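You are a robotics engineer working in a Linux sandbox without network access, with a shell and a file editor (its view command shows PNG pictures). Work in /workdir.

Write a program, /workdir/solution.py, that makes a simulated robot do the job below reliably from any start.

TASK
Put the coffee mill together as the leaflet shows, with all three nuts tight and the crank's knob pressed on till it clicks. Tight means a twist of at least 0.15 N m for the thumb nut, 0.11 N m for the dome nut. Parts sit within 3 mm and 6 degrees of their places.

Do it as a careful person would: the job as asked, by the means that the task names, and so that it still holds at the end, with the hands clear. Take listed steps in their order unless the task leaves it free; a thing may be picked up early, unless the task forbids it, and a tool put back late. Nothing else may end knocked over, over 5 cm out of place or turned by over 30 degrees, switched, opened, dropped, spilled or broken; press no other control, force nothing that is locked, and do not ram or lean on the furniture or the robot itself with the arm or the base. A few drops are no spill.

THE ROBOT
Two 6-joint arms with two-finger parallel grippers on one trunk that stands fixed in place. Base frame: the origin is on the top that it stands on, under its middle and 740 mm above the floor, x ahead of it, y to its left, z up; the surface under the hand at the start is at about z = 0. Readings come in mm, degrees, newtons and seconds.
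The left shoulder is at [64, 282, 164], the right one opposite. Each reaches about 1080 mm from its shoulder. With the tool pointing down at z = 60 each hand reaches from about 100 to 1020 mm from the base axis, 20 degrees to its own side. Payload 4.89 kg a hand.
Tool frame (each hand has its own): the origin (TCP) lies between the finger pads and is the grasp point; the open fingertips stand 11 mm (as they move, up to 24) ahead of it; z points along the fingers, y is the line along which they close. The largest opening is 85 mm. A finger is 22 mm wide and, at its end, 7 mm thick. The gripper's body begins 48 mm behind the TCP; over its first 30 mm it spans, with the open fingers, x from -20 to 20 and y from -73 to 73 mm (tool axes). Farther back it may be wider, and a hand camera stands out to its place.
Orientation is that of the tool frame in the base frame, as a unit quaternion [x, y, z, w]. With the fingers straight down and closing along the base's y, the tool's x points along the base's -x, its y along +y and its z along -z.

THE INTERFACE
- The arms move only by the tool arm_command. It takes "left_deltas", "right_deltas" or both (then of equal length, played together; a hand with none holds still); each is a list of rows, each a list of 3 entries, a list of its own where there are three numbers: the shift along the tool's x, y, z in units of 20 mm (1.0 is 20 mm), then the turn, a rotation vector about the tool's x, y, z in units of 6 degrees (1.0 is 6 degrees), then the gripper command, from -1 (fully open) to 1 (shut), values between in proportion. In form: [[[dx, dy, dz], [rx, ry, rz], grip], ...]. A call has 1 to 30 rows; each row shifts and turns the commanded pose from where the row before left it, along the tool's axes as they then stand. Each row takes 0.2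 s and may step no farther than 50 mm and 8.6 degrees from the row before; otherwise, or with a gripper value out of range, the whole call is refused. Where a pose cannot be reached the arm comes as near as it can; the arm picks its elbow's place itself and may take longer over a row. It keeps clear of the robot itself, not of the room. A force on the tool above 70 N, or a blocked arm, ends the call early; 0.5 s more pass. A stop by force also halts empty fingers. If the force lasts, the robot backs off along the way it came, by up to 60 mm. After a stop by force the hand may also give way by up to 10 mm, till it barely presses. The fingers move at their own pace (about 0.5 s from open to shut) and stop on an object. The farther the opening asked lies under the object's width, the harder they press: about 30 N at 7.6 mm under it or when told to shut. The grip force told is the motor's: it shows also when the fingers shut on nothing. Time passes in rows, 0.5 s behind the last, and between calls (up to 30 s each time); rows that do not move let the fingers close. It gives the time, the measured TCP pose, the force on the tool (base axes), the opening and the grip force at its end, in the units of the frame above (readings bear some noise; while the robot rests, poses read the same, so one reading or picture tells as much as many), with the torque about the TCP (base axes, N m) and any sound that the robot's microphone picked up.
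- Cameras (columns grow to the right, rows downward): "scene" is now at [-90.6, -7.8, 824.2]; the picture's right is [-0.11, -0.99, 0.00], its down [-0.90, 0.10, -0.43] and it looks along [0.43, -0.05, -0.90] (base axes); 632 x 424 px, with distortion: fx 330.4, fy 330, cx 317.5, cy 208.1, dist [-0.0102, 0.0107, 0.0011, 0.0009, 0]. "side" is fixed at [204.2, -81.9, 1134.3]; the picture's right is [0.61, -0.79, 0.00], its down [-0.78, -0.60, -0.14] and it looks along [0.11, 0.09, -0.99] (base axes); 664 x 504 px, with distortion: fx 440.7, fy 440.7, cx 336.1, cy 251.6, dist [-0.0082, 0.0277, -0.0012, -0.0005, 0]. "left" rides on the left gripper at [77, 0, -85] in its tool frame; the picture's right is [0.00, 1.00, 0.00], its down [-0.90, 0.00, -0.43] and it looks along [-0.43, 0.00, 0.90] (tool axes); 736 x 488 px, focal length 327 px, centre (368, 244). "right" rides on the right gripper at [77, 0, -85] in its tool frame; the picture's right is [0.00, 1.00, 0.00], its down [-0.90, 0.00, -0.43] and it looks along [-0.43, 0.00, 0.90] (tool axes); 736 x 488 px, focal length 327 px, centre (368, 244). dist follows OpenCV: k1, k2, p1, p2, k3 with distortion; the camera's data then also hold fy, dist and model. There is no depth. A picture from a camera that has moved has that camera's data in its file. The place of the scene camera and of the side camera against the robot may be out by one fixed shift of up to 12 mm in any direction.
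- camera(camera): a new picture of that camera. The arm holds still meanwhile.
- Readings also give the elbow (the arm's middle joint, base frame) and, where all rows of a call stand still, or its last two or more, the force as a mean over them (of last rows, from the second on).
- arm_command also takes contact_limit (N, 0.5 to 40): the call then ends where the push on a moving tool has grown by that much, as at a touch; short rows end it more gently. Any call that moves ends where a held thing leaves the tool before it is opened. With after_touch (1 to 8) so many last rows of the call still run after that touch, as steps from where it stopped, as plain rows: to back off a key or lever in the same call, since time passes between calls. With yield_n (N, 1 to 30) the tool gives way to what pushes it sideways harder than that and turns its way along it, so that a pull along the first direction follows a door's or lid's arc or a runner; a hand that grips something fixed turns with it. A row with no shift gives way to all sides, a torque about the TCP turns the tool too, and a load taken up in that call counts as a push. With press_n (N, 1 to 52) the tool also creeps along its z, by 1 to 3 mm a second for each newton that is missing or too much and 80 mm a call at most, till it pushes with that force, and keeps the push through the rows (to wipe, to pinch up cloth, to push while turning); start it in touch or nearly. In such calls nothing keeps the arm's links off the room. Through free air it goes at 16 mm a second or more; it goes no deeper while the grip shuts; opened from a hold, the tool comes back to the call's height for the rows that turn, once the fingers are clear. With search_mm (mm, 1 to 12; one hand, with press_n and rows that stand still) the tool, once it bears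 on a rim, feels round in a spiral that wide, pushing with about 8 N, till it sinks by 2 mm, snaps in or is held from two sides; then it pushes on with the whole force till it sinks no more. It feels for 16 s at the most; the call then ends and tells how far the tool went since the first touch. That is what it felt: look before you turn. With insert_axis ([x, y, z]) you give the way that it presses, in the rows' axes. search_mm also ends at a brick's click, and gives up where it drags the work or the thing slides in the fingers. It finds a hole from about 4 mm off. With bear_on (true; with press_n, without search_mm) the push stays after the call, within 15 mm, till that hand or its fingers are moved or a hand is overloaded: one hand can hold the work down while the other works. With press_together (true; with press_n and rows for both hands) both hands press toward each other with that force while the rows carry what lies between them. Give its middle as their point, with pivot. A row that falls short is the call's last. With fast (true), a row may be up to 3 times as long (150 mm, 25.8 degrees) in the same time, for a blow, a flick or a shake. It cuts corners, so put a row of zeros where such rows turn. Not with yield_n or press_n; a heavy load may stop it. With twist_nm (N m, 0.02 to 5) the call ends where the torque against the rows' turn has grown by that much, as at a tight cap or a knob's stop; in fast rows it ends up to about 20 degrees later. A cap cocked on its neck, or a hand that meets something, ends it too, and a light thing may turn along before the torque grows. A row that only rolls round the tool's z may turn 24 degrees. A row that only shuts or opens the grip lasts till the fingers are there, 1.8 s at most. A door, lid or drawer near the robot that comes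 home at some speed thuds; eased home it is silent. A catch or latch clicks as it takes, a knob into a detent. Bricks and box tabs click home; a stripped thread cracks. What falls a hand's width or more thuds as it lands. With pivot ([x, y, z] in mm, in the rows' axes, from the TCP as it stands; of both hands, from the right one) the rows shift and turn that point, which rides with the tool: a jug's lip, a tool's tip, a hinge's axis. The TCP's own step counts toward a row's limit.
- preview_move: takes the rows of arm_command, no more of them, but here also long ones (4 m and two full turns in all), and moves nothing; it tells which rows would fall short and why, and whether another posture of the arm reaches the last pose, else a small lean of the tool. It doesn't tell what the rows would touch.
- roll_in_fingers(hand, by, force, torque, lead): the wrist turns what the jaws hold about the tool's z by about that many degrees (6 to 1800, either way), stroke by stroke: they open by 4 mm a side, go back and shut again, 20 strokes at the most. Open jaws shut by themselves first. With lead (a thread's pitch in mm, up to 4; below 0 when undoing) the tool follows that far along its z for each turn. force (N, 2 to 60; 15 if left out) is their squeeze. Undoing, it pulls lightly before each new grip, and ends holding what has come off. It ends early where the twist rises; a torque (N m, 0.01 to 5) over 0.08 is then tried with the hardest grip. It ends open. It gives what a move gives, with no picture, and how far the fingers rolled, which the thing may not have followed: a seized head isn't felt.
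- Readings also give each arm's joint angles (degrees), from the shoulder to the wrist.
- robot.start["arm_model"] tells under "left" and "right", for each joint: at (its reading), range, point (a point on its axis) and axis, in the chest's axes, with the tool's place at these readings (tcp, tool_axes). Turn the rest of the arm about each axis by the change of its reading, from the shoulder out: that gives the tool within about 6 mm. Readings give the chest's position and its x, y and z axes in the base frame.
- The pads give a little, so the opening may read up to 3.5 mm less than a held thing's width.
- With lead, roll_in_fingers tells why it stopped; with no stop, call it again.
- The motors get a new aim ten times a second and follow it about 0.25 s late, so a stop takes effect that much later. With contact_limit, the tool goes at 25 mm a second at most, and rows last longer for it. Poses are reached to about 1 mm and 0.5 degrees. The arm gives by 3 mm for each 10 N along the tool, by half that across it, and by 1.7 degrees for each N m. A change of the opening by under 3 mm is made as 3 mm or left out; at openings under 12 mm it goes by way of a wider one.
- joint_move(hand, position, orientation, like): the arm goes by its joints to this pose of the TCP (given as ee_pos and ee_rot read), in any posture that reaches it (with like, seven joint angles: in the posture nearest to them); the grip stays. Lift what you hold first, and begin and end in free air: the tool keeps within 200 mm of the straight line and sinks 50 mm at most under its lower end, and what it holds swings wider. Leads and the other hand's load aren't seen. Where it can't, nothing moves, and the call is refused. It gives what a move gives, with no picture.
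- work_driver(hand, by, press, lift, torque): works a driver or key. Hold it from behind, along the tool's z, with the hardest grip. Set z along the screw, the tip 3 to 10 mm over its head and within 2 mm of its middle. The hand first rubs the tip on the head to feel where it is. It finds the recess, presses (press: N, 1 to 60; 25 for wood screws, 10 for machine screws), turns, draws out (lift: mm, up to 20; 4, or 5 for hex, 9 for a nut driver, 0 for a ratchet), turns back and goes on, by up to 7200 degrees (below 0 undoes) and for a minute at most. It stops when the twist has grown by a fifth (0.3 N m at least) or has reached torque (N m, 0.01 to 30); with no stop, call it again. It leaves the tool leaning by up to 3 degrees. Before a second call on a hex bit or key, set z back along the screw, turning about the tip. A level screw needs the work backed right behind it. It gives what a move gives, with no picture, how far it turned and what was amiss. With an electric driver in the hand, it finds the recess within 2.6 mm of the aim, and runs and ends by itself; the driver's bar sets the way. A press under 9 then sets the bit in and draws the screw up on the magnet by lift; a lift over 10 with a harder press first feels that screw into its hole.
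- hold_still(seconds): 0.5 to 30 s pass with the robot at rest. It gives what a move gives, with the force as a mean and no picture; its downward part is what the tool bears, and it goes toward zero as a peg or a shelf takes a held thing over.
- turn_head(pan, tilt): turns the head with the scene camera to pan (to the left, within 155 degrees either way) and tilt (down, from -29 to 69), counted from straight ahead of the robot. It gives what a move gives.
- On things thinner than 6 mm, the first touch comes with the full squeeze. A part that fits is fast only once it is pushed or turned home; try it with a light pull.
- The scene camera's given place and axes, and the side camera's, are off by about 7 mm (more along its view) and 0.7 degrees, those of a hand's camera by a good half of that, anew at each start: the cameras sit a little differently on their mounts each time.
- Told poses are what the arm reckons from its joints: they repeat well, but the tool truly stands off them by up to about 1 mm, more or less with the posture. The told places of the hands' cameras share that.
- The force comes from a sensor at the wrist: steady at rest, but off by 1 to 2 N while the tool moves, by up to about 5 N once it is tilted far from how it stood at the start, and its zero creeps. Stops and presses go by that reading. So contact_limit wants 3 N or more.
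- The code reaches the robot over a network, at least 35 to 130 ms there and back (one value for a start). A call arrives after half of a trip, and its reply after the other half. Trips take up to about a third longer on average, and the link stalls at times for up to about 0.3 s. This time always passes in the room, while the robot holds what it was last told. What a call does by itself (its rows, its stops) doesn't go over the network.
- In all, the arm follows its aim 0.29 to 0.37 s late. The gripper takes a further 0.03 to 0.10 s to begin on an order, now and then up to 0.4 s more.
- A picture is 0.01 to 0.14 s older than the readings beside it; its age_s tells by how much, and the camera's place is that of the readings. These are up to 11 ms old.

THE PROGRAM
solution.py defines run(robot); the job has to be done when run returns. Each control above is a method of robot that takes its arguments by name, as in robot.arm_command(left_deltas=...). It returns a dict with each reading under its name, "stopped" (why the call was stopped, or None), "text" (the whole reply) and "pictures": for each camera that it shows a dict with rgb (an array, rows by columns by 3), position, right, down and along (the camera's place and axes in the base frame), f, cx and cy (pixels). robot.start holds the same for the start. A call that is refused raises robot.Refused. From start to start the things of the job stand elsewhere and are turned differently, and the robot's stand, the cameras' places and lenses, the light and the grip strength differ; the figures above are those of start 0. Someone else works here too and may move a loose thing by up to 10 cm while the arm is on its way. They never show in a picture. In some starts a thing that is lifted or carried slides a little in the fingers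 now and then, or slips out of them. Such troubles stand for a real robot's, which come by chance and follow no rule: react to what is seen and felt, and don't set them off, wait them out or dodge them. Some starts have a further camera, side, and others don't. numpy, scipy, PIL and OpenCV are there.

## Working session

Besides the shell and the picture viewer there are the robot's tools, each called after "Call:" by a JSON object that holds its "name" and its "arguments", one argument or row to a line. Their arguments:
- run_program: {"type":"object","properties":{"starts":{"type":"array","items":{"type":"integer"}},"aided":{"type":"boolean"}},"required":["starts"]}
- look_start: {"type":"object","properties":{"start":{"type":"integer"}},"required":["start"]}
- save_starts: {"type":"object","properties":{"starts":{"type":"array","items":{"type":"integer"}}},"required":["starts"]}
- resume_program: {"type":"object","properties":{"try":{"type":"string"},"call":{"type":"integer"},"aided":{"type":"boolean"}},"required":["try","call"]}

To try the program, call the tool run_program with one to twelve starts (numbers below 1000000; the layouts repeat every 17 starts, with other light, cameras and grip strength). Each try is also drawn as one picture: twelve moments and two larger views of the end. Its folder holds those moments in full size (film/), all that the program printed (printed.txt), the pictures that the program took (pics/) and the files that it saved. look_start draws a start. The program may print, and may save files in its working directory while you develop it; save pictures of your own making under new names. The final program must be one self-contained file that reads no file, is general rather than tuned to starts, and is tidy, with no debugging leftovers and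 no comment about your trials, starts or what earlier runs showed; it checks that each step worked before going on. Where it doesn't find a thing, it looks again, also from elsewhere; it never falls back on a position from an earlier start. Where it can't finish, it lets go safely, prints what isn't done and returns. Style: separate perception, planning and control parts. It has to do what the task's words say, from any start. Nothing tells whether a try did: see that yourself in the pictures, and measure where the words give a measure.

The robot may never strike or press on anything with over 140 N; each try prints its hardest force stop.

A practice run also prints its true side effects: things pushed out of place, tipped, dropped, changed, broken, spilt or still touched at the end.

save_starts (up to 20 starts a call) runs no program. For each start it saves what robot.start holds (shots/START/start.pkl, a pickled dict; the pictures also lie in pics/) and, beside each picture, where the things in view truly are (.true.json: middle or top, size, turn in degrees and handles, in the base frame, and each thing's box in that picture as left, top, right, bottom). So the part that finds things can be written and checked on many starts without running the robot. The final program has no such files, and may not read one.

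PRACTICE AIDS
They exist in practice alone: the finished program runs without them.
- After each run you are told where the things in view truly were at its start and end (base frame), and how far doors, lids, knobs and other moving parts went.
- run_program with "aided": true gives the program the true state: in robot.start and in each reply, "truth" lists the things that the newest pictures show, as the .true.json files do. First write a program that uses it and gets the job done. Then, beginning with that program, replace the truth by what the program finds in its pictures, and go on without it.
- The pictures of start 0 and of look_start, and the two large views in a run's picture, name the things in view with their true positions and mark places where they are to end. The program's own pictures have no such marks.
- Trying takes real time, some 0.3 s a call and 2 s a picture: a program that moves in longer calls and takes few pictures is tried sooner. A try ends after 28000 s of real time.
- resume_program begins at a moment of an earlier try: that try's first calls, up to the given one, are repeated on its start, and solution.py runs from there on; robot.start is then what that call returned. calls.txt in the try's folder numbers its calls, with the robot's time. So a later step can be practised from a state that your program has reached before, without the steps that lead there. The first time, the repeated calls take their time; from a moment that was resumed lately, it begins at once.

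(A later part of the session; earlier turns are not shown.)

```bash
cd /workdir && cat src/50_arm.py src/60_hands.py
```

```text
# =============================================================================
# Control
# =============================================================================

class Arm:
    """One arm: sends its commands and keeps track of where it was told to be."""
    STROKE = 312.0

    def __init__(self, robot, hand):
        self.robot, self.hand = robot, hand
        self.kinematics, self.mount = Kinematics(robot.start, hand), Mount()
        self.berths = [tool_pose((420, -y * self.kinematics.side, 380)) for y in range(320, 461, 35)]
        self.parking, self.sounds = self.berths[0], []
        self.read(robot.start)
        self.aim, self.opening, self.grasp, self.taken = self.pose, 85.0, None, None

    def read(self, reply):
        reading = {key[len(self.hand) + 1:]: value for key, value in reply.items() if key.startswith(self.hand)}
        self.pose = shift(*reading["ee_pos"])
        self.pose[:3, :3] = Rotation.from_quat(reading["ee_rot"]).as_matrix()
        self.force, self.moment = np.array(reading["contact_force"]), np.array(reading["moment"])
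        self.gap, self.joints = reading["finger_gap"], np.delete(reading["joint angles"], 2)
        self.stopped, self.text = reply.get("stopped"), reply.get("text", "")
        self.sounds += [line for line in self.text.splitlines() if line.startswith("heard")]

    @property
    def parked(self):
        return np.linalg.norm(self.aim[:3, 3] - self.parking[:3, 3]) < 10

    @property
    def wound(self):
        """How far the wrist is rolled from its middle, in the sense that tightens a nut."""
        return self.kinematics.side * self.joints[5]

    def heard(self, *words):
        return any(word in sound for word in words for sound in self.sounds)

    def send(self, control, **arguments):
        try:
            self.read(getattr(self.robot, control)(**arguments))
        except self.robot.Refused as refusal:
            self.aim = self.pose
            raise StepFailed(f"the robot refused a command: {refusal}") from refusal

    def play(self, poses, **options):
        """Runs the tool through these poses; tells whether it got to the last."""
        for first in range(0, len(poses), 30):
            rows = []
            for pose in poses[first:first + 30]:
                step, self.aim = untwist(inverse(self.aim) @ pose).round(6), pose
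                rows.append([list(step[:3] / 20), list(step[3:] / 6), float(1 - self.opening / 42.5)])
            self.send("arm_command", **{self.hand + "_deltas": rows}, **options)
            if not (self.stopped or options or self.on_aim(1 + np.abs(rows[-1][:2]).max())):
                self.send("hold_still", seconds=0.7)
            if self.stopped or not self.on_aim(1 + np.abs(rows[-1][:2]).max()):
                self.aim = self.pose
                return False
        return True

    def on_aim(self, slack):
        miss = untwist(inverse(self.aim) @ self.pose)
        return np.linalg.norm(miss[:3]) < 3.5 * slack and np.linalg.norm(miss[3:]) < 2.5 * slack

    def move(self, *poses):
        stops = [self.aim, *poses]
        return self.play([pose for a, b in zip(stops, stops[1:]) for pose in between(a, b)] + stops[-1:])

    def feel(self, *poses, force=5.0, step=5.0):
        """Moves slowly through the poses and stops at a touch; tells whether it got to the last.

        The tool rests a little off its aim; the same offset is taken out of the new aims.
        """
        lag = np.clip(self.aim[:3, 3] - self.pose[:3, 3], -1.2, 1.2)
        stops = [self.aim] + [shift(*lag) @ pose for pose in poses]
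        return self.play([pose for a, b in zip(stops, stops[1:]) for pose in between(a, b, step)], contact_limit=force)

    def press(self, force, poses=None, **options):
        """Pushes straight down, standing still otherwise or going through the poses."""
        axis = [float(value) for value in -self.aim[2, :3]]
        self.play(poses or [self.aim] * 3, press_n=force, insert_axis=axis, **options)
        self.aim = self.pose

    def weigh(self):
        """The downward pull on the tool at rest."""
        self.send("hold_still", seconds=1.0)
        return -self.force[2]

    def jaws(self, opening):
        self.opening = float(np.clip(opening, 0, 85))
        self.play([self.aim])

    def spin(self, degrees, opening, first=None, **options):
        """Sets the jaws, goes to the pose `first` if one is given, and rolls the wrist."""
        self.opening, start = opening, self.aim if first is None else first
        angles = np.linspace(0, degrees, 2 + int(abs(degrees) / 23.9))
        return self.play([self.aim] + [start @ turn("z", angle) for angle in angles], **options)

    def roll(self, degrees, **options):
        self.send("roll_in_fingers", hand=self.hand, by=degrees, **options)
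        self.aim, self.opening = self.pose, float(np.clip(self.gap, 0, 85))

    def look(self):
        picture = Picture(self.robot.camera(camera=self.hand)["pictures"][self.hand], self.mount, self.gap)
        self.pose = picture.tool
        return picture


class Lost(StepFailed):
    """A part is not where it was thought to be; it is marked as astray."""

    def __init__(self, thing, why):
        super().__init__(f"the {thing.kind.name} {why}")
        thing.lose()


class Workshop:
    """Both arms and what is known of the table; moves, takes and sets down parts."""

    def __init__(self, robot):
        self.robot, self.arms = robot, [Arm(robot, hand) for hand in HANDS]
        self.things, self.reserved, self.shunned = [], [], []
        self.fixed, self.depth = Room.round_robot(TALL), 610.0

    def one(self, kind):
        return next(thing for thing in self.things if thing.kind is kind)

    def other(self, arm):
        return self.arms[arm is self.arms[0]]

    def load(self, arm):
        return next((thing for thing in self.things if thing.holder is arm), None)

    def group(self, thing):
        """The thing and all that is fitted to it."""
        return [thing] + [part for fitted in self.things if fitted.holder is thing for part in self.group(fitted)]

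    def scenery(self, without=()):
        return [(thing.kind.solid, thing.pose) for thing in self.things if thing not in without]

    def room(self, without=(), extra=()):
        standing = [thing for thing in self.things if thing not in without and thing.holder not in self.arms]
        return Room(self.fixed, standing + list(extra), self.depth, self.shunned)

    def reaches(self, room):
        """For each arm, what it can reach while the other is parked."""
        parked = {arm: arm.kinematics.links(arm.kinematics.solve(arm.parking)) for arm in self.arms}
        return {arm: Reach(arm.kinematics, parked[self.other(arm)], room) for arm in self.arms}

    # -- moving ---------------------------------------------------------------

    def travel(self, arm, pose, opening=None, alone=True):
        """Takes the tool to `pose` over everything on the table; if `alone`, the other arm is parked first."""
        other, load = self.other(arm), self.load(arm)
        if alone and not other.parked:
            self.travel(other, other.parking, alone=False)
        skin = Gripper.skin(round(max(arm.gap, opening or 0)))[::2]
        if load:
            skin = np.vstack([skin, apply(load.local, load.kind.solid.skin[::len(load.kind.solid.skin) // 300])])
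        reach = Reach(arm.kinematics, other.kinematics.links(other.joints), self.room())
        for _ in range(2):
            legs = reach.route(arm.aim, pose, skin)
            if legs is None:
                raise StepFailed(f"the {arm.hand} arm has no clear way to {pose[:3, 3].round()}")
            arrived = True
            if opening is not None and abs(opening - arm.opening) > 1:
                if legs[0][-1][2, 3] > arm.aim[2, 3] + 2:
                    arrived = arm.play(legs.pop(0))
                arm.opening = opening if arrived else arm.opening
            arrived = arrived and arm.play([stop for leg in legs for stop in leg + leg[-1:]] + [pose])
            self.check_hold(arm)
            if arrived:
                return
            if arm.stopped:
                break
        raise StepFailed(f"the {arm.hand} arm stopped on its way: {arm.stopped or 'it fell short'}")

    def go_to_any(self, options, opening=None):
        """Takes the handiest arm to the best of the (pose, cost) options; returns that arm, None if none can."""
        reaches, found = self.reaches(self.room()), []
        for arm, (pose, cost) in itertools.product(self.arms, options):
            strain, joints = reaches[arm].effort([pose])
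            if strain < np.inf and reaches[arm].passable([joints], Gripper.skin(85)[::4]):
                busy = arm.parked + 5 * bool(self.load(arm))
                found.append((cost + strain + busy + np.abs(joints - arm.joints).max() / 200, arm, pose))
        if not found:
            return None
        _, arm, pose = min(found, key=lambda option: option[0])
        self.travel(arm, pose, None if self.load(arm) else opening)
        return arm

    def choose_parking(self):
        """Lets each arm wait as far out as its shoulder can swing without meeting a part."""
        for arm, reach in self.reaches(self.room()).items():
            arm.parking = arm.berths[max(0, reach.stretch(arm.berths)[0] - 1)]

    def check_hold(self, arm):
        load = self.load(arm)
        if load and arm.gap < max(arm.grasp.width - 6, 0.25 * arm.grasp.width):
            raise Lost(load, "slipped out of the fingers")

    # -- measuring ------------------------------------------------------------

    def spot(self, thing, pictures, within=8.0):
        """Measures a thing that stands on the table, with all that is fitted to it; tells whether it was seen."""
        group = self.group(thing)
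        members = [(part.kind.solid, part.pose) for part in group]
        turns = thing.kind.shows_turn(thing.pose)
        span = np.arange(-within, within + 0.1, 1.0)
        match = Match(members, thing.footing, pictures, self.scenery(group))
        match.scan(span, span, 0, 0, 0, np.linspace(-0.8, 0.8, 7) * within if turns else 0)
        match.refine((2, 2, 0.3 if thing.kind is CASE else 0.1, 0, 0, 2 * turns)).rate()
        seen = match.support > 0.35 and match.share > 0.1
        if seen:
            thing.local = match.pose
        return seen

    def examine(self, thing):
        """Looks at a part that may have tumbled from close by and from two sides, to see how it lies."""
        place, pictures, others = apply(thing.pose, thing.kind.solid.middle)[:2], [], self.scenery([thing])

        def view(away, yaw, lean):
            pose = tool_pose((*place, 10), yaw, lean) @ shift(z=-away)
            blocked = hidden(apply(thing.pose, thing.kind.solid.skin[::90]), (pose @ Gripper.CAMERA)[:3, 3], others)
            same = sum(max(0.0, 1 - abs(wrap(yaw - tool_yaw(picture.tool))) / 120) for picture in pictures)
            return pose, away / 40 + abs(lean) / 15 + 3 * same + 8 * blocked.mean()

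        for _ in range(2 * (len(thing.kind.rests) > 1)):
            arm = self.go_to_any([view(away, yaw, lean) for away in (65, 100, 150) for yaw in range(0, 360, 20)
                                  for lean in (0, 25)], 85)
            pictures += [arm.look()] if arm else []
        if pictures:
            match = likeliest_lie(thing.kind, place, pictures, others)
            if match.support > 0.3:
                thing.local = match.pose

    def in_fingers(self, arm, picture):
        """A match for the held part that moves along the pads, along their closing line and upward."""
        load, middle = self.load(arm), apply(arm.pose, arm.grasp.middle)
        return Match([(load.kind.solid, load.pose)], shift(*middle) @ turn("z", tool_yaw(arm.pose)), [picture])

    def gauge_gripped(self, arm):
        """Measures where the fingers have taken a part that still stands."""
        load = self.load(arm)
        match = self.in_fingers(arm, arm.look()).scan(np.arange(-4, 4.1, 0.5), 0, 0, 0, 0, 0, blur=1.0)
        match.refine((1, 0.3, 0, 0, 0, 0.5 * bool(load.kind.period)), (3, 2, 2, 1.5)).rate()
        if match.support > 0.3:
            load.hand_to(arm, match.pose)
        arm.taken = load.local

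    def gauge_carried(self, arm, picture):
        """Measures whether the part has slid down or swung in the fingers; tells whether it has by much."""
        load = self.load(arm)
        spin = 0.3 * bool(load.kind.period)
        firm = self.in_fingers(arm, picture).refine((0.15, 0.2, 0.15, 0, 0.1, spin), (2, 2, 1.5, 1.5)).rate()
        slid = self.in_fingers(arm, picture)
        slid.scan(0, 0, np.arange(-12, 2.1, 0.5), 0, np.arange(-14, 14.1, 2.0), 0, blur=1.0)
        slid.refine((0.2, 0.2, 1.5, 0.3, 1.5, spin), (3, 2, 2, 1.5)).rate()
        match = slid if slid.support > firm.support + (0.13 if load.kind.shiny else 0.08) else firm
        if match.support > 0.3:
            load.hand_to(arm, match.pose)
        drift = untwist(inverse(arm.taken) @ load.local)
        return np.linalg.norm(drift[:3]) > 2.5 or np.linalg.norm(drift[3:5]) > 3

    # -- taking and setting down ----------------------------------------------

    def grip(self, arm, thing, grasp, tool, height):
        """Comes down from `height` over the pose `tool` and shuts the fingers on the thing there."""
        arm.feel(raised(tool, height), tool, force=8.0)
        why = "is not free: the fingers met something on their way down"
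        if arm.pose[2, 3] < tool[2, 3] + 2.5:
            arm.jaws(0)
            arm.grasp, why = grasp, f"is not as it seemed: the fingers closed to {arm.gap:.1f} mm on it"
            if max(grasp.width - 4, 0.25 * grasp.width) < arm.gap < grasp.width + 2:
                return
            arm.jaws(grasp.opening)
        arm.move(raised(tool, height))
        raise Lost(thing, why) if thing.holder is None else StepFailed(f"the {thing.kind.name} {why}")

    def take(self, thing, plan, alone=True):
        """Grips the thing as planned, after a last look at it."""
        arm, grasp = plan.arm, plan.grasp
        thing.local = plan.source
        tool = thing.pose @ grasp.tool
        top = apply(thing.pose, thing.kind.solid.skin)[:, 2].max()
        height = np.clip(top + 45 - tool[2, 3], 40, 80)
        try:
            self.travel(arm, raised(tool, height), grasp.opening, alone)
            if not self.spot(thing, [arm.look()], 12):
                raise Lost(thing, "is no longer in its place")
            tool = thing.pose @ grasp.tool
            self.grip(arm, thing, grasp, tool, height)
        except StepFailed:
            self.shunned.append(tool)
            raise
        off = apply(inverse(arm.pose), tool[:3, 3])
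        thing.holder, thing.local = arm, shift(off[0], 0, off[2]) @ inverse(grasp.tool)
        self.gauge_gripped(arm)

    def release(self, arm, holder=None, pose=None):
        self.load(arm).hand_to(holder, pose)
        arm.jaws(arm.grasp.opening)

    def set_down(self, arm, goal):
        """Stands what the arm holds on the table."""
        thing = self.load(arm)
        self.travel(arm, raised(goal, 25) @ inverse(thing.local))
        self.gauge_carried(arm, arm.look())
        arm.feel(raised(goal, 12) @ inverse(thing.local), raised(goal, -5) @ inverse(thing.local),
                 force=8.0 if thing.kind is CASE else 4.0)
        self.check_hold(arm)
        if thing.pose[2, 3] - goal[2, 3] > 10:
            self.reserved.append(Thing(thing.kind, goal))
            raise StepFailed(f"the {thing.kind.name} came down on something")
        self.release(arm, None, goal)

    def carry(self, thing, plan):
        self.take(thing, plan)
        self.set_down(plan.arm, plan.goal)
        if min(plan.source[2, 2], plan.goal[2, 2]) < 0.95:
            self.examine(thing)

    def put_away(self, arm):
        """Sets what the arm holds on a free spot."""
        thing = self.load(arm)
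        errand = self.errand(thing)
        for rest in thing.kind.rests:
            holds = errand.stop(itertools.islice(errand.free_spots(rest), 60)).holds(arm.grasp).get(arm)
            if holds:
                return self.set_down(arm, min(holds, key=lambda hold: hold[0])[2])
        raise StepFailed(f"there is no free spot for the {thing.kind.name}")

    # -- fetching -------------------------------------------------------------

    def errand(self, thing, without=(), extra=()):
        """Planning for one part, as if the things in `without` were gone and those in `extra` were there."""
        room = self.room([thing, *without], extra)
        spare = self.room([thing, *without], [*extra, *self.reserved])
        return Errand(thing, room, spare, self.reaches(room), self.one(CASE).pose[:2, 3])

    def make_room(self, thing):
        """Moves away a neighbour that keeps the hands from the thing."""
        loose = [part for part in self.things if part.holder is None and part is not thing and part.kind is not CASE]
        loose.sort(key=lambda part: np.linalg.norm(part.pose[:2, 3] - thing.pose[:2, 3]))
        for count in range(1, 4):
            if self.errand(thing, loose[:count]).within_reach():
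                for part in reversed(loose[:count]):
                    plan = self.errand(part).aside()
                    if plan is not None:
                        return self.carry(part, plan)
        raise Lost(thing, "lies where no hand can get at it")

    def move_aside(self, thing):
        for _ in range(4):
            plan = self.errand(thing).aside()
            if plan is not None:
                return self.carry(thing, plan)
            self.make_room(thing)
        raise StepFailed(f"there is no free spot for the {thing.kind.name}")

    def stage(self, thing, grasps, places, way, reaches=None):
        """Plans to bring the thing to one of the places at the mill; first moves it to a handier spot if need be.

        If `reaches` are given, they hold for that last transfer.
        """
        for attempt in range(8):
            errand = self.errand(thing)
            target = Stop(places, self.room([thing] + self.group(self.one(CASE))), reaches or errand.reaches, way)
            if not any(target.holds(grasp) for grasp in grasps):
                break
            plan = errand.onward(thing.pose, target, grasps) if thing.upright else None
            relay = errand.relay(target, grasps) if plan is None or plan.cost - plan.grasp.cost > 5 + attempt else None
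            if relay is not None:
                self.carry(thing, relay)
            elif plan is not None:
                return plan
            else:
                self.make_room(thing)
        raise StepFailed(f"no hand can bring the {thing.kind.name} to its place")
```

```bash
cd /workdir && cat src/65_scout.py
```

```text
class Scout(Workshop):
    """Finds the parts on the table, at first and whenever one has gone astray."""
    STATIONS = [(460, -400, 60), (420, -280, 30), (380, 80, -30), (460, -160, 60), (260, -160, 150), (260, -340, 120)]
    CLOSER = [(x, y) for y in range(-440, 441, 220) for x in ((160, 320, 470) if abs(y) < 300 else (300, 470))]
    TABLE = (0, -600), (640, 600)

    def snap(self, arm):
        """A picture in which it is known what the robot's own limbs hide."""
        other, picture = self.other(arm), arm.look()
        picture.limbs = Limbs(np.vstack([Room.MAST, arm.kinematics.links(arm.joints)[:6],
                                         other.kinematics.links(other.joints)]))
        return picture

    def survey(self):
        """Pictures of the whole table from high above, by both hands."""
        pictures = []
        for arm in sorted(self.arms, key=lambda arm: arm.parked):
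            for x, y, yaw in self.STATIONS:
                pose = tool_pose((x, arm.kinematics.side * y, 330), arm.kinematics.side * yaw, -25)
                self.travel(arm, pose, None if self.load(arm) else 85)
                pictures.append(self.snap(arm))
        return pictures

    def look_over(self, places):
        """A picture of each of these places that a hand can get over, from nearer by."""
        pictures = []
        for place in places:
            options = [(tool_pose((*place, z), yaw, lean) @ shift(back), abs(lean + 25) / 20 + z / 60 + back / 60)
                       for z in (230, 320) for yaw in range(0, 360, 30) for lean, back in ((-25, 0), (0, 0), (0, 120))]
            arm = self.go_to_any(options, 85)
            if arm:
                pictures.append(self.snap(arm))
        return pictures

    def look_round(self, arm, point):
        """Three pictures with the open hand over a point, the wrist turned between them."""
        middle = arm.kinematics.solve(tool_pose(point, 90 * arm.kinematics.side))
        if middle is None:
            raise StepFailed(f"the {arm.hand} arm does not reach {np.round(point)}")
        pictures = []
        for spin in np.array([-70, 0, 70]) * (-1 if arm.joints[5] > 0 else 1):
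            self.travel(arm, arm.kinematics.frames(np.r_[middle[:5], spin])[5], 85)
            pictures.append(arm.look())
        return pictures

    def discover(self, kinds, overview):
        """Adds a part of each of these kinds to the things; looks again from nearer by for those not seen."""
        for again in (False, True):
            overview, missing = Overview(self.look_over(self.CLOSER), *self.TABLE) if again else overview, []
            for kind in kinds:
                pose = overview.find(kind, self.things, kind.usual_rest)
                if pose is None:
                    missing.append(kind)
                else:
                    self.things.append(Thing(kind, pose))
            if not missing:
                return
            kinds = missing
        raise StepFailed("not found: " + ", ".join(kind.name for kind in kinds))

    def explore(self):
        """Finds all parts, and whatever else stands on the table."""
        self.things, self.fixed = [], Room.round_robot(TALL)
        for arm in self.arms:
            arm.move(raised(arm.aim, max(0.0, arm.parking[2, 3] - arm.aim[2, 3])), arm.parking)
        pictures = self.survey()
        for arm in self.arms:
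            calibrate_on_fingers([picture for picture in pictures if picture.mount is arm.mount])
        self.discover([CASE], Overview(pictures, *self.TABLE))
        self.fixed = Room.round_robot(obstacle_heights(pictures, self.things, Room.CHART))
        self.calibrate()
        self.discover(KINDS[1:], Overview(pictures, *self.TABLE))
        self.fixed = Room.round_robot(obstacle_heights(pictures, self.things, Room.CHART))
        self.depth = max(self.depth, *(thing.pose[0, 3] + 75 for thing in self.things))

    def calibrate(self):
        """Learns how each hand's camera sits, from the case seen at three turns of the wrist."""
        case = self.one(CASE)
        for arm in sorted(self.arms, key=lambda arm: arm.parked):
            pictures = self.look_round(arm, (*case.pose[:2, 3], 210))
            calibrate_on_fingers(pictures)
            if not self.spot(case, pictures, 10):
                raise StepFailed("the case is no longer in its place")
            pose = calibrate_on_solid(pictures, CASE.solid, case.pose, [])
            case.local = flat_pose(*pose[:2, 3], yaw_of(pose), pose[2, 3])

    def find_opening(self):
        """Looks at the case from the side, to tell the face with the drawer's opening from the opposite one."""
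        case, contrasts = self.one(CASE), {}
        for flip in (0, 180):
            face = case.pose @ turn("z", flip) @ shift(y=-58)
            options = [(face @ turn("z", bearing) @ tool_pose((0, -away, z), 90, lean), abs(bearing) / 20 + z / 50)
                       for bearing in range(-45, 46, 15) for away, z in ((130, 165), (90, 165), (150, 230))
                       for lean in (0, 15)]
            arm = self.go_to_any(options, 85)
            if arm:
                picture = arm.look()
                self.spot(case, [picture], 6)
                contrasts[flip] = lintel_contrast(picture, case.pose @ turn("z", flip))
        if not contrasts:
            raise StepFailed("no hand can look at the case's front or back")
        case.local = case.local @ turn("z", max((0, 180), key=lambda flip: contrasts.get(flip, 0.33)))

    def find_again(self, thing):
        """Looks for a part round its last place, then all over the table, and takes note of others that have moved."""
        place = np.clip(thing.pose[:2, 3], *self.TABLE)
        searches = [(lambda: self.look_over(place + [(-50, -60), (60, 0), (-50, 60)]), (place - 170, place + 170)),
                    (self.survey, self.TABLE), (lambda: self.look_over(self.CLOSER), self.TABLE)]
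        for look, (low, high) in searches:
            overview = Overview(look(), low, high)
            moved = [part for part in self.things if part is not thing and part.holder is None
                     and np.all((low < part.pose[:2, 3]) & (part.pose[:2, 3] < high))
                     and overview.pictures and not self.spot(part, overview.pictures, 6)]
            for part in [thing] + moved if overview.pictures else ():
                self.locate(part, overview, moved)
            if not thing.astray:
                return self.examine(thing)
        raise StepFailed(f"the {thing.kind.name} is nowhere to be seen")

    def locate(self, thing, overview, doubtful):
        group, before = self.group(thing), thing.pose
        known = [part for part in self.things if part not in group and part.holder not in self.arms
                 and not (part in doubtful and part.kind is not thing.kind)]
        fitted = [(part.kind.solid, inverse(before) @ part.pose) for part in group[1:]]
        pose = overview.find(thing.kind, known, thing.kind.rests_toward(before)[-1], fitted, thing.misses)
        if pose is not None:
            flipped = thing.kind is CASE and abs(wrap(yaw_of(pose) - yaw_of(before))) > 90
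            thing.local, thing.astray = pose @ turn("z", 180 * flipped), False
```

```bash
cd /workdir && cat src/70_job.py
```

```text
class Seat(typing.NamedTuple):
    """Where a part goes: its poses in the frame of its `base`, the grasps for it and the heights to look from.

    Let go, the part may stand `proud` of its seat until it is pressed home, or `sag` until it is clamped.
    """
    poses: list
    grasps: list
    looks: tuple = ()
    base: Kind = CASE
    proud: float = 0.0
    sag: np.ndarray = np.eye(4)


def spun(pose, angles=range(0, 360, 15)):
    return [pose @ turn("z", angle) for angle in angles]


SEATS = {
    DRAWER: Seat([shift(0, -18, 15)], [Grasp(wall.turned(), -20, 0, 2) for wall in DRAWER.pinches[:2]]),
    SHAFT: Seat(spun(shift(z=62)), [Grasp(SHAFT.pinches[0])], (34,)),
    RING: Seat(spun(shift(z=79.5), (0, 180)), [Grasp(RING.pinches[0], -21, 0, -9)], (112, 20)),
    HOPPER: Seat(spun(shift(z=86.5), (-20, 0, 20, 160, 180, 200)), [Grasp(pinch) for pinch in HOPPER.pinches[:2]], (106, 26)),
    BRIDGE: Seat(spun(shift(z=130), (0, 180)), [Grasp(BRIDGE.pinches[0])], (64, 24)),
    THUMB_NUT: Seat(spun(shift(55, 0, 139)), [Grasp(THUMB_NUT.pinches[0])], (28, 16)),
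    BUSH: Seat(spun(shift(z=139)), [Grasp(BUSH.pinches[0])], (54,)),
    WHEEL: Seat(spun(shift(z=148)), [Grasp(WHEEL.pinches[0])], (45,)),
    CRANK: Seat([flat_pose(0, 0, 90, 158)], [Grasp(CRANK.pinches[0]), Grasp(CRANK.pinches[0].turned())], (36, 25),
                sag=shift(z=0.5) @ turn("y", 6.5)),
    DOME_NUT: Seat(spun(shift(z=170)), [Grasp(DOME_NUT.pinches[0])], (26, 15)),
    KNOB: Seat(spun(shift(85, 0, 10)), [Grasp(KNOB.pinches[0])], (34, 23), CRANK, proud=2.5),
}
PITCH = 1.0
STUDS = [SEATS[THUMB_NUT]._replace(poses=spun(shift(x, 0, 139))) for x in (55, -55)]
CRANK_HOLDS = [Grasp(Pinch((85, 0, 1), 20, 9, 180 + swing, slack=22, cost=abs(swing) / 60), lean, 2, 6)
               for swing in (0, 14, -14) for lean in (58, 66)]
CRANK_TURNS = [Grasp(CRANK.pinches[1]), Grasp(CRANK.pinches[1].turned())]


def drawer_lane(case_pose):
    """Where the drawer is held before the case, and the shifts that the hand makes from there."""
    steps = [(0, 82, 0), (44, -15, 50), (-44, -15, 50), (44, 55, 0), (-44, 55, 0)]
    return [(case_pose @ shift(0, -138, 16), 0.0)], [case_pose[:3, :3] @ step for step in steps]


class Assembly(Scout):
    """The leaflet's steps."""

    def spot_mill(self, pictures, within=4):
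        """Measures where the mill stands and, once the crank is on, which way that points."""
        case, crank = self.one(CASE), self.one(CRANK)
        if not (self.spot(case, pictures, within) or self.spot(case, pictures, 14)):
            raise Lost(case, "is no longer in its place")
        if crank.holder is case:
            group = self.group(crank)
            match = Match([(part.kind.solid, part.pose) for part in group], case.pose, pictures, self.scenery(group))
            spread = (0.3, 0.3, 1.0, 0, 0, 2)
            known = copy.copy(match).refine(spread).rate()
            match.scan(0, 0, 0, 0, 0, np.arange(-180, 180, 1.5)).refine(spread).rate()
            match = match if match.support > known.support + 0.12 else known
            crank.local = turn("z", yaw_of(inverse(case.pose) @ match.frame)) @ crank.local

    def inspect(self):
        """Measures the mill from above."""
        place = self.one(CASE).pose[:2, 3]
        arm = self.go_to_any([(tool_pose((*place, 250), yaw, lean), abs(lean) / 10)
                              for yaw in range(0, 360, 15) for lean in (0, 20, -20, 40)])
        if arm is None:
            raise StepFailed("no hand can get over the mill")
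        self.spot_mill([arm.look()], 8)

    # -- case and drawer ------------------------------------------------------

    def choose_stand(self):
        """A pose for the case at which the mill can be built, and the parts that have to make way first."""
        case = self.one(CASE)
        loose = [thing for thing in self.things if thing is not case]
        movable = functools.cache(lambda thing: self.errand(thing, loose).within_reach())
        for pose, in_the_way in itertools.islice(stands(case, loose, self.room(self.things)), 600):
            room = self.room(in_the_way + [case, self.one(DRAWER)])
            reaches = self.reaches(room)
            works = [Stop([(pose @ place, 0.0) for place in SEATS[kind].poses[::3]], room, reaches)
                     .holds(SEATS[kind].grasps[0]) for kind in (RING, THUMB_NUT, KNOB)]
            if any(sum(min(hold[0] for hold in holds) < 1.5 for holds in work.values()) < 2 for work in works):
                continue
            places, way = drawer_lane(pose)
            lane = Stop(places, room, reaches, way)
            if not any(hold[0] < 1.5 for grasp in SEATS[DRAWER].grasps
                       for holds in lane.holds(grasp).values() for hold in holds):
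                continue
            mill = [Thing(CASE, pose)] + [Thing(kind, pose @ SEATS[kind].poses[0]) for kind in (HOPPER, CRANK)]
            in_the_way += [thing for thing in loose if thing not in in_the_way
                           and np.linalg.norm(thing.pose[:2, 3] - pose[:2, 3]) < 190
                           and not self.errand(thing, self.things, mill).within_reach()]
            if all(map(movable, in_the_way)) and (np.allclose(pose, case.footing) or self.case_move(pose, in_the_way)):
                return pose, in_the_way
        raise StepFailed("there is no place for the case with room for the drawer before it")

    def case_move(self, pose, without=()):
        errand = self.errand(self.one(CASE), without)
        return cheapest_transfer(errand.here, errand.stop([(pose, 0.0)]), CASE.grasps[:12])

    def place_case(self):
        """Stands the case where both hands reach it, with a free lane before its opening."""
        case = self.one(CASE)
        pose, in_the_way = self.choose_stand()
        self.reserved = [Thing(CASE, pose), Thing(DRAWER, pose @ shift(y=-138))]
        for thing in in_the_way:
            self.move_aside(thing)
        if not np.allclose(pose, case.footing):
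            plan = self.case_move(pose)
            if plan is None:
                raise StepFailed("no hand can move the case")
            self.carry(case, plan)
            self.inspect()

    def fit_drawer(self):
        """Slides the drawer most of the way in by its side wall, then pushes it home by its knob."""
        case, drawer, seat = self.one(CASE), self.one(DRAWER), SEATS[DRAWER]
        if drawer.holder is not case:
            self.find_opening()
            self.place_case()
            self.slide_drawer(case, drawer, seat)
        reaches = self.reaches(self.room())
        pushes = [(arm, [case.pose @ tool_pose((0, y, 32), yaw, lean) @ shift(z=-Gripper.tip(0))
                         for y in (drawer.local[1, 3] - 87, -93)])
                  for arm in self.arms for yaw, lean in ((-90, -20), (-90, -35), (90, 30))]
        efforts = [reaches[arm].effort(way + [raised(way[0], 60)])[0] + arm.parked for arm, way in pushes]
        arm, (start, end) = pushes[np.argmin(efforts + np.arange(len(pushes)) % 3)]
        self.travel(arm, start, 0)
        for _ in range(3):
            if arm.feel(end, force=10.0, step=3.0) or np.linalg.norm(arm.pose[:3, 3] - end[:3, 3]) < 5:
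                break
        arm.move(shift(*case.pose[:3, 1] * -14) @ arm.aim, raised(start, 70))
        drawer.local = seat.poses[0]
        picture = arm.look()
        self.spot_mill([picture], 6)
        match = Match([(DRAWER.solid, drawer.pose)], drawer.pose, [picture], self.scenery([drawer]))
        match.scan(0, np.arange(-50, 2.1, 1.0), 0, 0, 0, 0).refine((0.5, 2, 0.5, 0, 0, 0.5)).rate()
        out = -(inverse(drawer.pose) @ match.pose)[1, 3]
        if out > 2:
            drawer.local = drawer.local @ shift(y=-out)
            raise StepFailed(f"the drawer still stands {out:.0f} mm out")
        self.reserved = []

    def slide_drawer(self, case, drawer, seat):
        plan = self.stage(drawer, seat.grasps, *drawer_lane(case.pose))
        self.take(drawer, plan)
        arm = plan.arm

        def at(y, z):
            return case.pose @ shift(0, y, z) @ inverse(drawer.local)

        self.travel(arm, at(-140, 22))
        for lift in (16, 17, 15):
            picture = arm.look()
            self.gauge_carried(arm, picture)
            self.spot_mill([picture])
            arm.feel(at(-140, lift), at(-135, lift))
            arm.feel(at(-132, lift), at(-58, lift), force=7.0)
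            if (inverse(case.pose) @ drawer.pose)[1, 3] > -80:
                self.release(arm, case, case.pose @ shift(0, (inverse(case.pose) @ drawer.pose)[1, 3], 15))
                arm.move(shift(*case.pose[:3, :3] @ (0, -12, 40)) @ arm.aim)
                return
            arm.move(at(-140, lift), at(-140, 22))
            self.check_hold(arm)
        raise StepFailed("the drawer does not go into its opening")

    # -- parts that are set on from above -------------------------------------

    def bring(self, thing, seat, costs=None):
        """Fetches the part and holds it over its seat; returns the arm and the chosen pose on the seat."""
        base = self.one(seat.base)
        places = [(base.pose @ pose, cost) for pose, cost in zip(seat.poses, costs or itertools.repeat(0.0))]
        plan = self.stage(thing, seat.grasps, places, [(0, 0, seat.looks[0])])
        self.take(thing, plan)
        self.travel(plan.arm, raised(plan.goal, seat.looks[0]) @ inverse(thing.local))
        return plan.arm, inverse(base.pose) @ plan.goal

    def over(self, arm, seat, place, height):
        """The tool pose that holds the part at a height over its seat."""
        return raised(self.one(seat.base).pose @ place, height) @ inverse(self.load(arm).local)

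    def standoff(self, arm, seat, place):
        """How far the held part is above its seat."""
        self.check_hold(arm)
        return (inverse(self.one(seat.base).pose @ place) @ self.load(arm).pose)[2, 3]

    def measure(self, arm, pictures=(), strict=False):
        """Measures the held part and the mill; with `strict`, a part that has slid has to be taken anew."""
        picture = arm.look()
        slid = self.gauge_carried(arm, picture)
        self.spot_mill([*pictures, picture])
        if slid and strict:
            raise StepFailed(f"the {self.load(arm).kind.name} has slid in the fingers")
        return picture

    def lower(self, arm, seat, place, pictures=(), strict=False):
        """Lowers the part, correcting at each height to look from, till it meets something; returns its standoff."""
        for upper, under in zip(seat.looks, seat.looks[1:] + (-6,)):
            self.measure(arm, pictures, strict)
            if not arm.feel(self.over(arm, seat, place, upper - 2), self.over(arm, seat, place, under), force=4.0):
                break
        return self.standoff(arm, seat, place)

    def leave(self, arm, thing, seat, place):
        """Lets go of a part that sits on the mill, and checks in a picture that it stays."""
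        thing.holder, thing.local = self.one(seat.base), place @ seat.sag
        arm.jaws(arm.grasp.opening)
        arm.move(raised(arm.aim, 60))
        picture = arm.look()
        self.spot_mill([picture])
        match = Match([(thing.kind.solid, thing.pose)], thing.pose, [picture], self.scenery([thing]))
        if match.scan(*[np.arange(-2, 2.1, 1.0)] * 2, 0, 0, 0, 0).rate().support < 0.15 and match.share > 0.2:
            raise Lost(thing, "has not stayed in its place")

    def fit(self, kind, seat=None, costs=None):
        """Sets a part on its seat; where it hangs up, feels round for the way down, and else tries anew."""
        thing, seat = self.one(kind), seat or SEATS[kind]
        if thing.holder is not None:
            return
        arm, place = self.bring(thing, seat, costs)
        for attempt, swing in enumerate((0, 0, 15, -15) if kind is CRANK else (0, 0, 0)):
            aim = place @ turn("z", swing)
            gap = self.lower(arm, seat, aim)
            if gap > 2.5 + seat.proud:
                arm.press(10, search_mm=2 + min(attempt, 2))
                gap = self.standoff(arm, seat, aim)
            if gap < 2.5 + seat.proud + attempt / 2:
                return self.leave(arm, thing, seat, aim)
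            arm.move(raised(arm.aim, max(0, seat.looks[0] - gap)))
        raise StepFailed(f"the {kind.name} stays {gap:.0f} mm above its seat")

    def fit_crank(self):
        """Sets the crank on the shaft's square, pointing sideways so that a hand can hold it later."""
        case, seat = self.one(CASE), SEATS[CRANK]
        if self.one(CRANK).holder is case:
            return
        pictures = self.look_round(min(self.arms, key=lambda arm: arm.parked), (*case.pose[:2, 3], 190))
        self.spot_mill(pictures)
        angle = square_angle(case.pose @ SEATS[SHAFT].poses[0], pictures, self.scenery())
        poses = spun(seat.poses[0], angle + np.arange(0, 360, 90))
        costs = [0.0 if self.crank_holds(case.pose @ pose) else 3.0 for pose in poses]
        self.fit(CRANK, seat._replace(poses=poses), costs)

    def level_crank(self, swing=0.0):
        """The pose of the fitted crank if it is lifted level and swung on by some degrees."""
        return self.one(CASE).pose @ flat_pose(0, 0, yaw_of(self.one(CRANK).local) + swing, SEATS[CRANK].poses[0][2, 3])

    def crank_holds(self, pose):
        """The ways, best first, as (cost, arm, grasp), to hold the crank while the other hand turns the dome nut."""
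        room, found = self.room(self.group(self.one(CASE))), []
        reaches = self.reaches(room)
        for arm, grasp in itertools.product(self.arms, CRANK_HOLDS):
            turner = self.other(arm).kinematics
            joints = turner.solve(tool_pose((*pose[:2, 3], 205), 90 * turner.side))
            if joints is not None and room.crowding([pose @ grasp.tool], grasp.opening)[0] < np.inf:
                sweep = np.vstack([turner.links(np.r_[joints[:5], spin]) for spin in range(-160, 161, 20)])
                tool = pose @ grasp.tool
                cost = max(Reach(arm.kinematics, sweep, room).effort([tool])[0],
                           reaches[arm].effort([tool, raised(tool, 50)])[0])
                found.append((cost + grasp.cost - CRANK_HOLDS[0].cost, arm, grasp))
        return sorted((hold for hold in found if hold[0] < 2.8), key=lambda hold: hold[0])

    def turn_crank(self, angle):
        """Turns the crank by its arm till it points along `angle` in the case's frame."""
        crank = self.one(CRANK)

        def swings():
            left = wrap(angle - yaw_of(crank.local))
            return np.linspace(0, left, 2 + int(abs(left) / 7))

        for _ in range(5):
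            if abs(swings()[-1]) < 1.2:
                return
            reaches = self.reaches(self.room())
            arcs = [(arm, grasp, *reaches[arm].stretch([self.level_crank(swing) @ grasp.tool for swing in swings()]))
                    for arm in self.arms for grasp in CRANK_TURNS]
            arm, grasp, count, _ = max(arcs, key=lambda arc: arc[2] - (arc[3] + 0.5 * arc[0].parked) / 10)
            if count < 2:
                break
            self.travel(arm, raised(crank.pose @ grasp.tool, 55), grasp.opening)
            self.spot_mill([arm.look()])
            self.grip(arm, crank, grasp, crank.pose @ grasp.tool, 50)
            hold, steps = inverse(crank.pose) @ arm.aim, swings()[:count]
            arm.play([self.level_crank(swing) @ hold for swing in steps])
            crank.local = turn("z", steps[-1]) @ crank.local
            arm.jaws(grasp.opening)
            arm.move(raised(arm.aim, 70))
            self.spot_mill([arm.look()])
        raise StepFailed("the crank does not come to point as the leaflet shows")

    # -- nuts and knob --------------------------------------------------------

    def start_nut(self, arm, nut, seat, place):
        """Sets the held nut on its stud and turns it under a light push till a light pull shows that it has caught."""
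        free = arm.weigh()
        for attempt in range(3):
            first = self.measure(arm, strict=True)
            swing = -Arm.STROKE / 2 - arm.wound
            arm.spin(swing, 0)
            place = place @ turn("z", -swing)
            gap = self.lower(arm, seat, place, [first], strict=True)
            if attempt:
                arm.press(6, search_mm=2)
            axis = flat_pose(*nut.pose[:2, 3])
            arm.press(4, [axis @ turn("z", -part) @ inverse(axis) @ arm.aim for part in np.linspace(0, Arm.STROKE, 40)])
            self.check_hold(arm)
            place, seated = place @ turn("z", -Arm.STROKE), arm.pose
            for lift in (4, 7, max(12.0, seat.looks[0] - gap)):
                arm.play(between(arm.aim, raised(seated, lift), 4.1))
                if arm.weigh() > free + 1.4:
                    arm.play(between(arm.aim, seated, 4.1) + [seated])
                    return nut.hand_to(self.one(CASE))
        raise StepFailed(f"the {nut.kind.name} does not catch on its thread")

    def return_to_nut(self, arm, nut, seat):
        """Brings the open fingers round a nut that has caught on its stud."""
        def at():
            return flat_pose(*nut.pose[:2, 3], 90 * arm.kinematics.side, nut.pose[2, 3]) @ seat.grasps[0].tool

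        self.travel(arm, raised(at(), 40), seat.grasps[0].opening, alone=False)
        self.spot_mill([arm.look()])
        arm.feel(raised(at(), 35), at(), force=8.0)

    def tighten(self, arm, nut, seat, torque):
        """Runs down a nut that the fingers are at, in long strokes while it turns freely, and tightens it."""
        grasp = arm.grasp = seat.grasps[0]

        def centred():
            return nut.pose @ turn("z", tool_yaw(arm.aim) - tool_yaw(nut.pose)) @ grasp.tool

        nut.local, stalls = flat_pose(*nut.local[:2, 3], z=nut.local[2, 3]), 0
        while stalls < 2 and nut.local[2, 3] > seat.poses[0][2, 3] + 1.0:
            arm.spin(-Arm.STROKE / 2 - arm.wound, grasp.width + 10, centred())
            stalls += not arm.spin(Arm.STROKE, 0, twist_nm=0.09)
            if arm.gap < grasp.width - 6:
                raise Lost(nut, "has come off its stud")
            nut.local[2, 3] -= PITCH * (arm.wound + Arm.STROKE / 2) / 360
        arm.spin(-75 - arm.wound, grasp.width + 10, centred())
        for _ in range(4):
            arm.roll(1800, force=15, torque=torque, lead=PITCH)
            if "torque asked" in arm.text:
                nut.local = seat.poses[0]
                arm.jaws(grasp.opening)
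                arm.move(raised(arm.aim, 60))
                return
        raise StepFailed(f"the {nut.kind.name} does not come tight")

    def fit_thumb_nut(self, seat):
        stud = self.one(CASE).pose @ seat.poses[0]
        nuts = [(np.linalg.norm((stud - thing.pose)[:2, 3]), thing) for thing in self.things if thing.kind is THUMB_NUT]
        _, nut = min((pair for pair in nuts if pair[1].holder is None or pair[0] < 20), key=lambda pair: pair[0])
        if nut.holder is None:
            arm, place = self.bring(nut, seat)
            self.start_nut(arm, nut, seat, place)
        else:
            arm = min(self.arms, key=lambda arm: arm.parked)
            self.return_to_nut(arm, nut, seat)
        self.tighten(arm, nut, seat, 0.22)

    def fit_dome_nut(self):
        """One hand keeps the crank from turning, loosely so that it can rise level; the other screws the nut on."""
        case, crank, nut, seat = self.one(CASE), self.one(CRANK), self.one(DOME_NUT), SEATS[DOME_NUT]
        if not self.crank_holds(self.level_crank()):
            swings = (swing for swing in sorted(range(-180, 180, 15), key=abs)
                      if all(self.crank_holds(self.level_crank(swing + play)) for play in (-4, 4)))
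            self.turn_crank(yaw_of(crank.local) + next(swings, 0))
        holds = self.crank_holds(self.level_crank())
        if not holds:
            raise StepFailed("no hand can hold the crank")
        _, holder, grasp = holds[0]
        arm, plan = self.other(holder), None
        if nut.holder is None:
            holding = holder.kinematics.links(holder.kinematics.solve(self.level_crank() @ grasp.tool))
            plan = self.stage(nut, seat.grasps, [(case.pose @ pose, 0.0) for pose in seat.poses],
                              [(0, 0, seat.looks[0])], {arm: Reach(arm.kinematics, holding, self.room([nut]))})
        self.travel(holder, raised(self.level_crank() @ grasp.tool, 45), grasp.opening)
        self.spot_mill([holder.look()])
        self.grip(holder, crank, grasp, self.level_crank() @ grasp.tool, 40)
        holder.jaws(grasp.width + 3.5)
        if plan is None:
            self.return_to_nut(arm, nut, seat)
        else:
            place = flat_pose(0, 0, yaw_of(plan.goal) - yaw_of(case.pose)) @ seat.poses[0]
            self.take(nut, plan, alone=False)
            self.travel(arm, self.over(arm, seat, place, seat.looks[0]), alone=False)
            self.start_nut(arm, nut, seat, place)
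        self.tighten(arm, nut, seat, 0.17)
        crank.hand_to(case, self.level_crank())
        holder.jaws(grasp.opening)
        self.travel(arm, arm.parking, alone=False)
        self.inspect()

    def fit_knob(self):
        """Sets the knob on the crank's pin and presses on its top with shut fingers, ever harder, till it clicks."""
        knob = self.one(KNOB)
        if knob.holder is None:
            for arm in self.arms:
                arm.sounds = []
            self.fit(KNOB)
        if any(arm.heard("snap", "click") for arm in self.arms):
            return

        def over_top(height, yaw):
            return tool_pose(apply(knob.pose, (0, 0, KNOB.solid.high[2] + Gripper.tip(0) + height)), yaw)

        arm = self.go_to_any([(over_top(25, yaw), 0.0) for yaw in range(0, 360, 15)], 0)
        if arm is None:
            raise StepFailed("no hand can get over the knob")
        self.spot_mill([arm.look()])
        if arm.feel(over_top(20, tool_yaw(arm.aim)), over_top(-10, tool_yaw(arm.aim)), force=4.0):
            raise Lost(knob, "is not on the crank's pin")
        for force in (14, 24, 34, 44, 52, 52):
            arm.press(force, [arm.aim] * 5)
            if arm.heard("snap", "click"):
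                break
        arm.move(raised(arm.aim, 50))
        if not arm.heard("snap", "click"):
            raise StepFailed("the knob does not click")
        self.spot_mill([arm.look()])

    # -- the whole job --------------------------------------------------------

    def steps(self):
        """The job as (name, action) pairs, in the leaflet's order."""
        def setting(*kinds):
            return [(f"fit the {kind.name}", functools.partial(self.fit, kind)) for kind in kinds]

        aligning = functools.partial(self.turn_crank, yaw_of(SEATS[CRANK].poses[0]))
        return [("find the parts", self.explore), ("put in the drawer", self.fit_drawer),
                *setting(SHAFT, RING, HOPPER, BRIDGE),
                ("tighten the first thumb nut", functools.partial(self.fit_thumb_nut, STUDS[0])),
                ("tighten the second thumb nut", functools.partial(self.fit_thumb_nut, STUDS[1])),
                *setting(BUSH, WHEEL), ("fit the crank", self.fit_crank), ("tighten the dome nut", self.fit_dome_nut),
                ("turn the crank as the leaflet shows", aligning), ("press on the knob", self.fit_knob),
                ("check the crank's direction", aligning)]

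    def persist(self, action, tries=10):
        """Runs a step till it works out, with a recovery after each failure."""
        for attempt in range(tries):
            try:
                if attempt:
                    self.recover()
                action()
                return self.choose_parking()
            except StepFailed as trouble:
                if attempt == tries - 1:
                    raise
                print(f"Trying again: {trouble}.")

    def withdraw(self):
        """Opens fingers that are shut on a fitted part; if both hands are at work, parks them, the upper first."""
        for arm in self.arms:
            if not self.load(arm) and arm.opening < arm.gap - 2:
                arm.jaws(arm.gap + 14)
        if not any(arm.parked for arm in self.arms):
            arm = min(self.arms, key=lambda arm: arm.aim[2, 2])
            self.travel(arm, arm.parking, alone=False)

    def recover(self):
        """Finds what has gone astray, measures the mill anew and empties the hands."""
        self.withdraw()
        if len(self.things) == len(KINDS):
            for thing in self.things:
                if thing.astray:
                    self.find_again(thing)
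            self.inspect()
            for arm in filter(self.load, self.arms):
                self.put_away(arm)

    def let_go(self):
        """Empties and parks both hands, as far as that can be done."""
        with contextlib.suppress(StepFailed):
            self.withdraw()
        for arm in sorted(self.arms, key=lambda arm: arm.parked):
            with contextlib.suppress(StepFailed):
                if self.load(arm):
                    self.put_away(arm)
            with contextlib.suppress(StepFailed):
                if self.load(arm):
                    arm.feel(raised(arm.aim, -arm.aim[2, 3]), force=4.0)
                    self.release(arm)
                if not arm.parked:
                    self.travel(arm, arm.parking, alone=False)


def run(robot):
    assembly = Assembly(robot)
    steps = assembly.steps()
    try:
        while steps:
            assembly.persist(steps[0][1])
            steps.pop(0)
        print("The coffee mill is put together.")
    except StepFailed as trouble:
        print(f"Stopped: {trouble}. Not done: " + "; ".join(name for name, _ in steps) + ".")
    finally:
        assembly.let_go()
```

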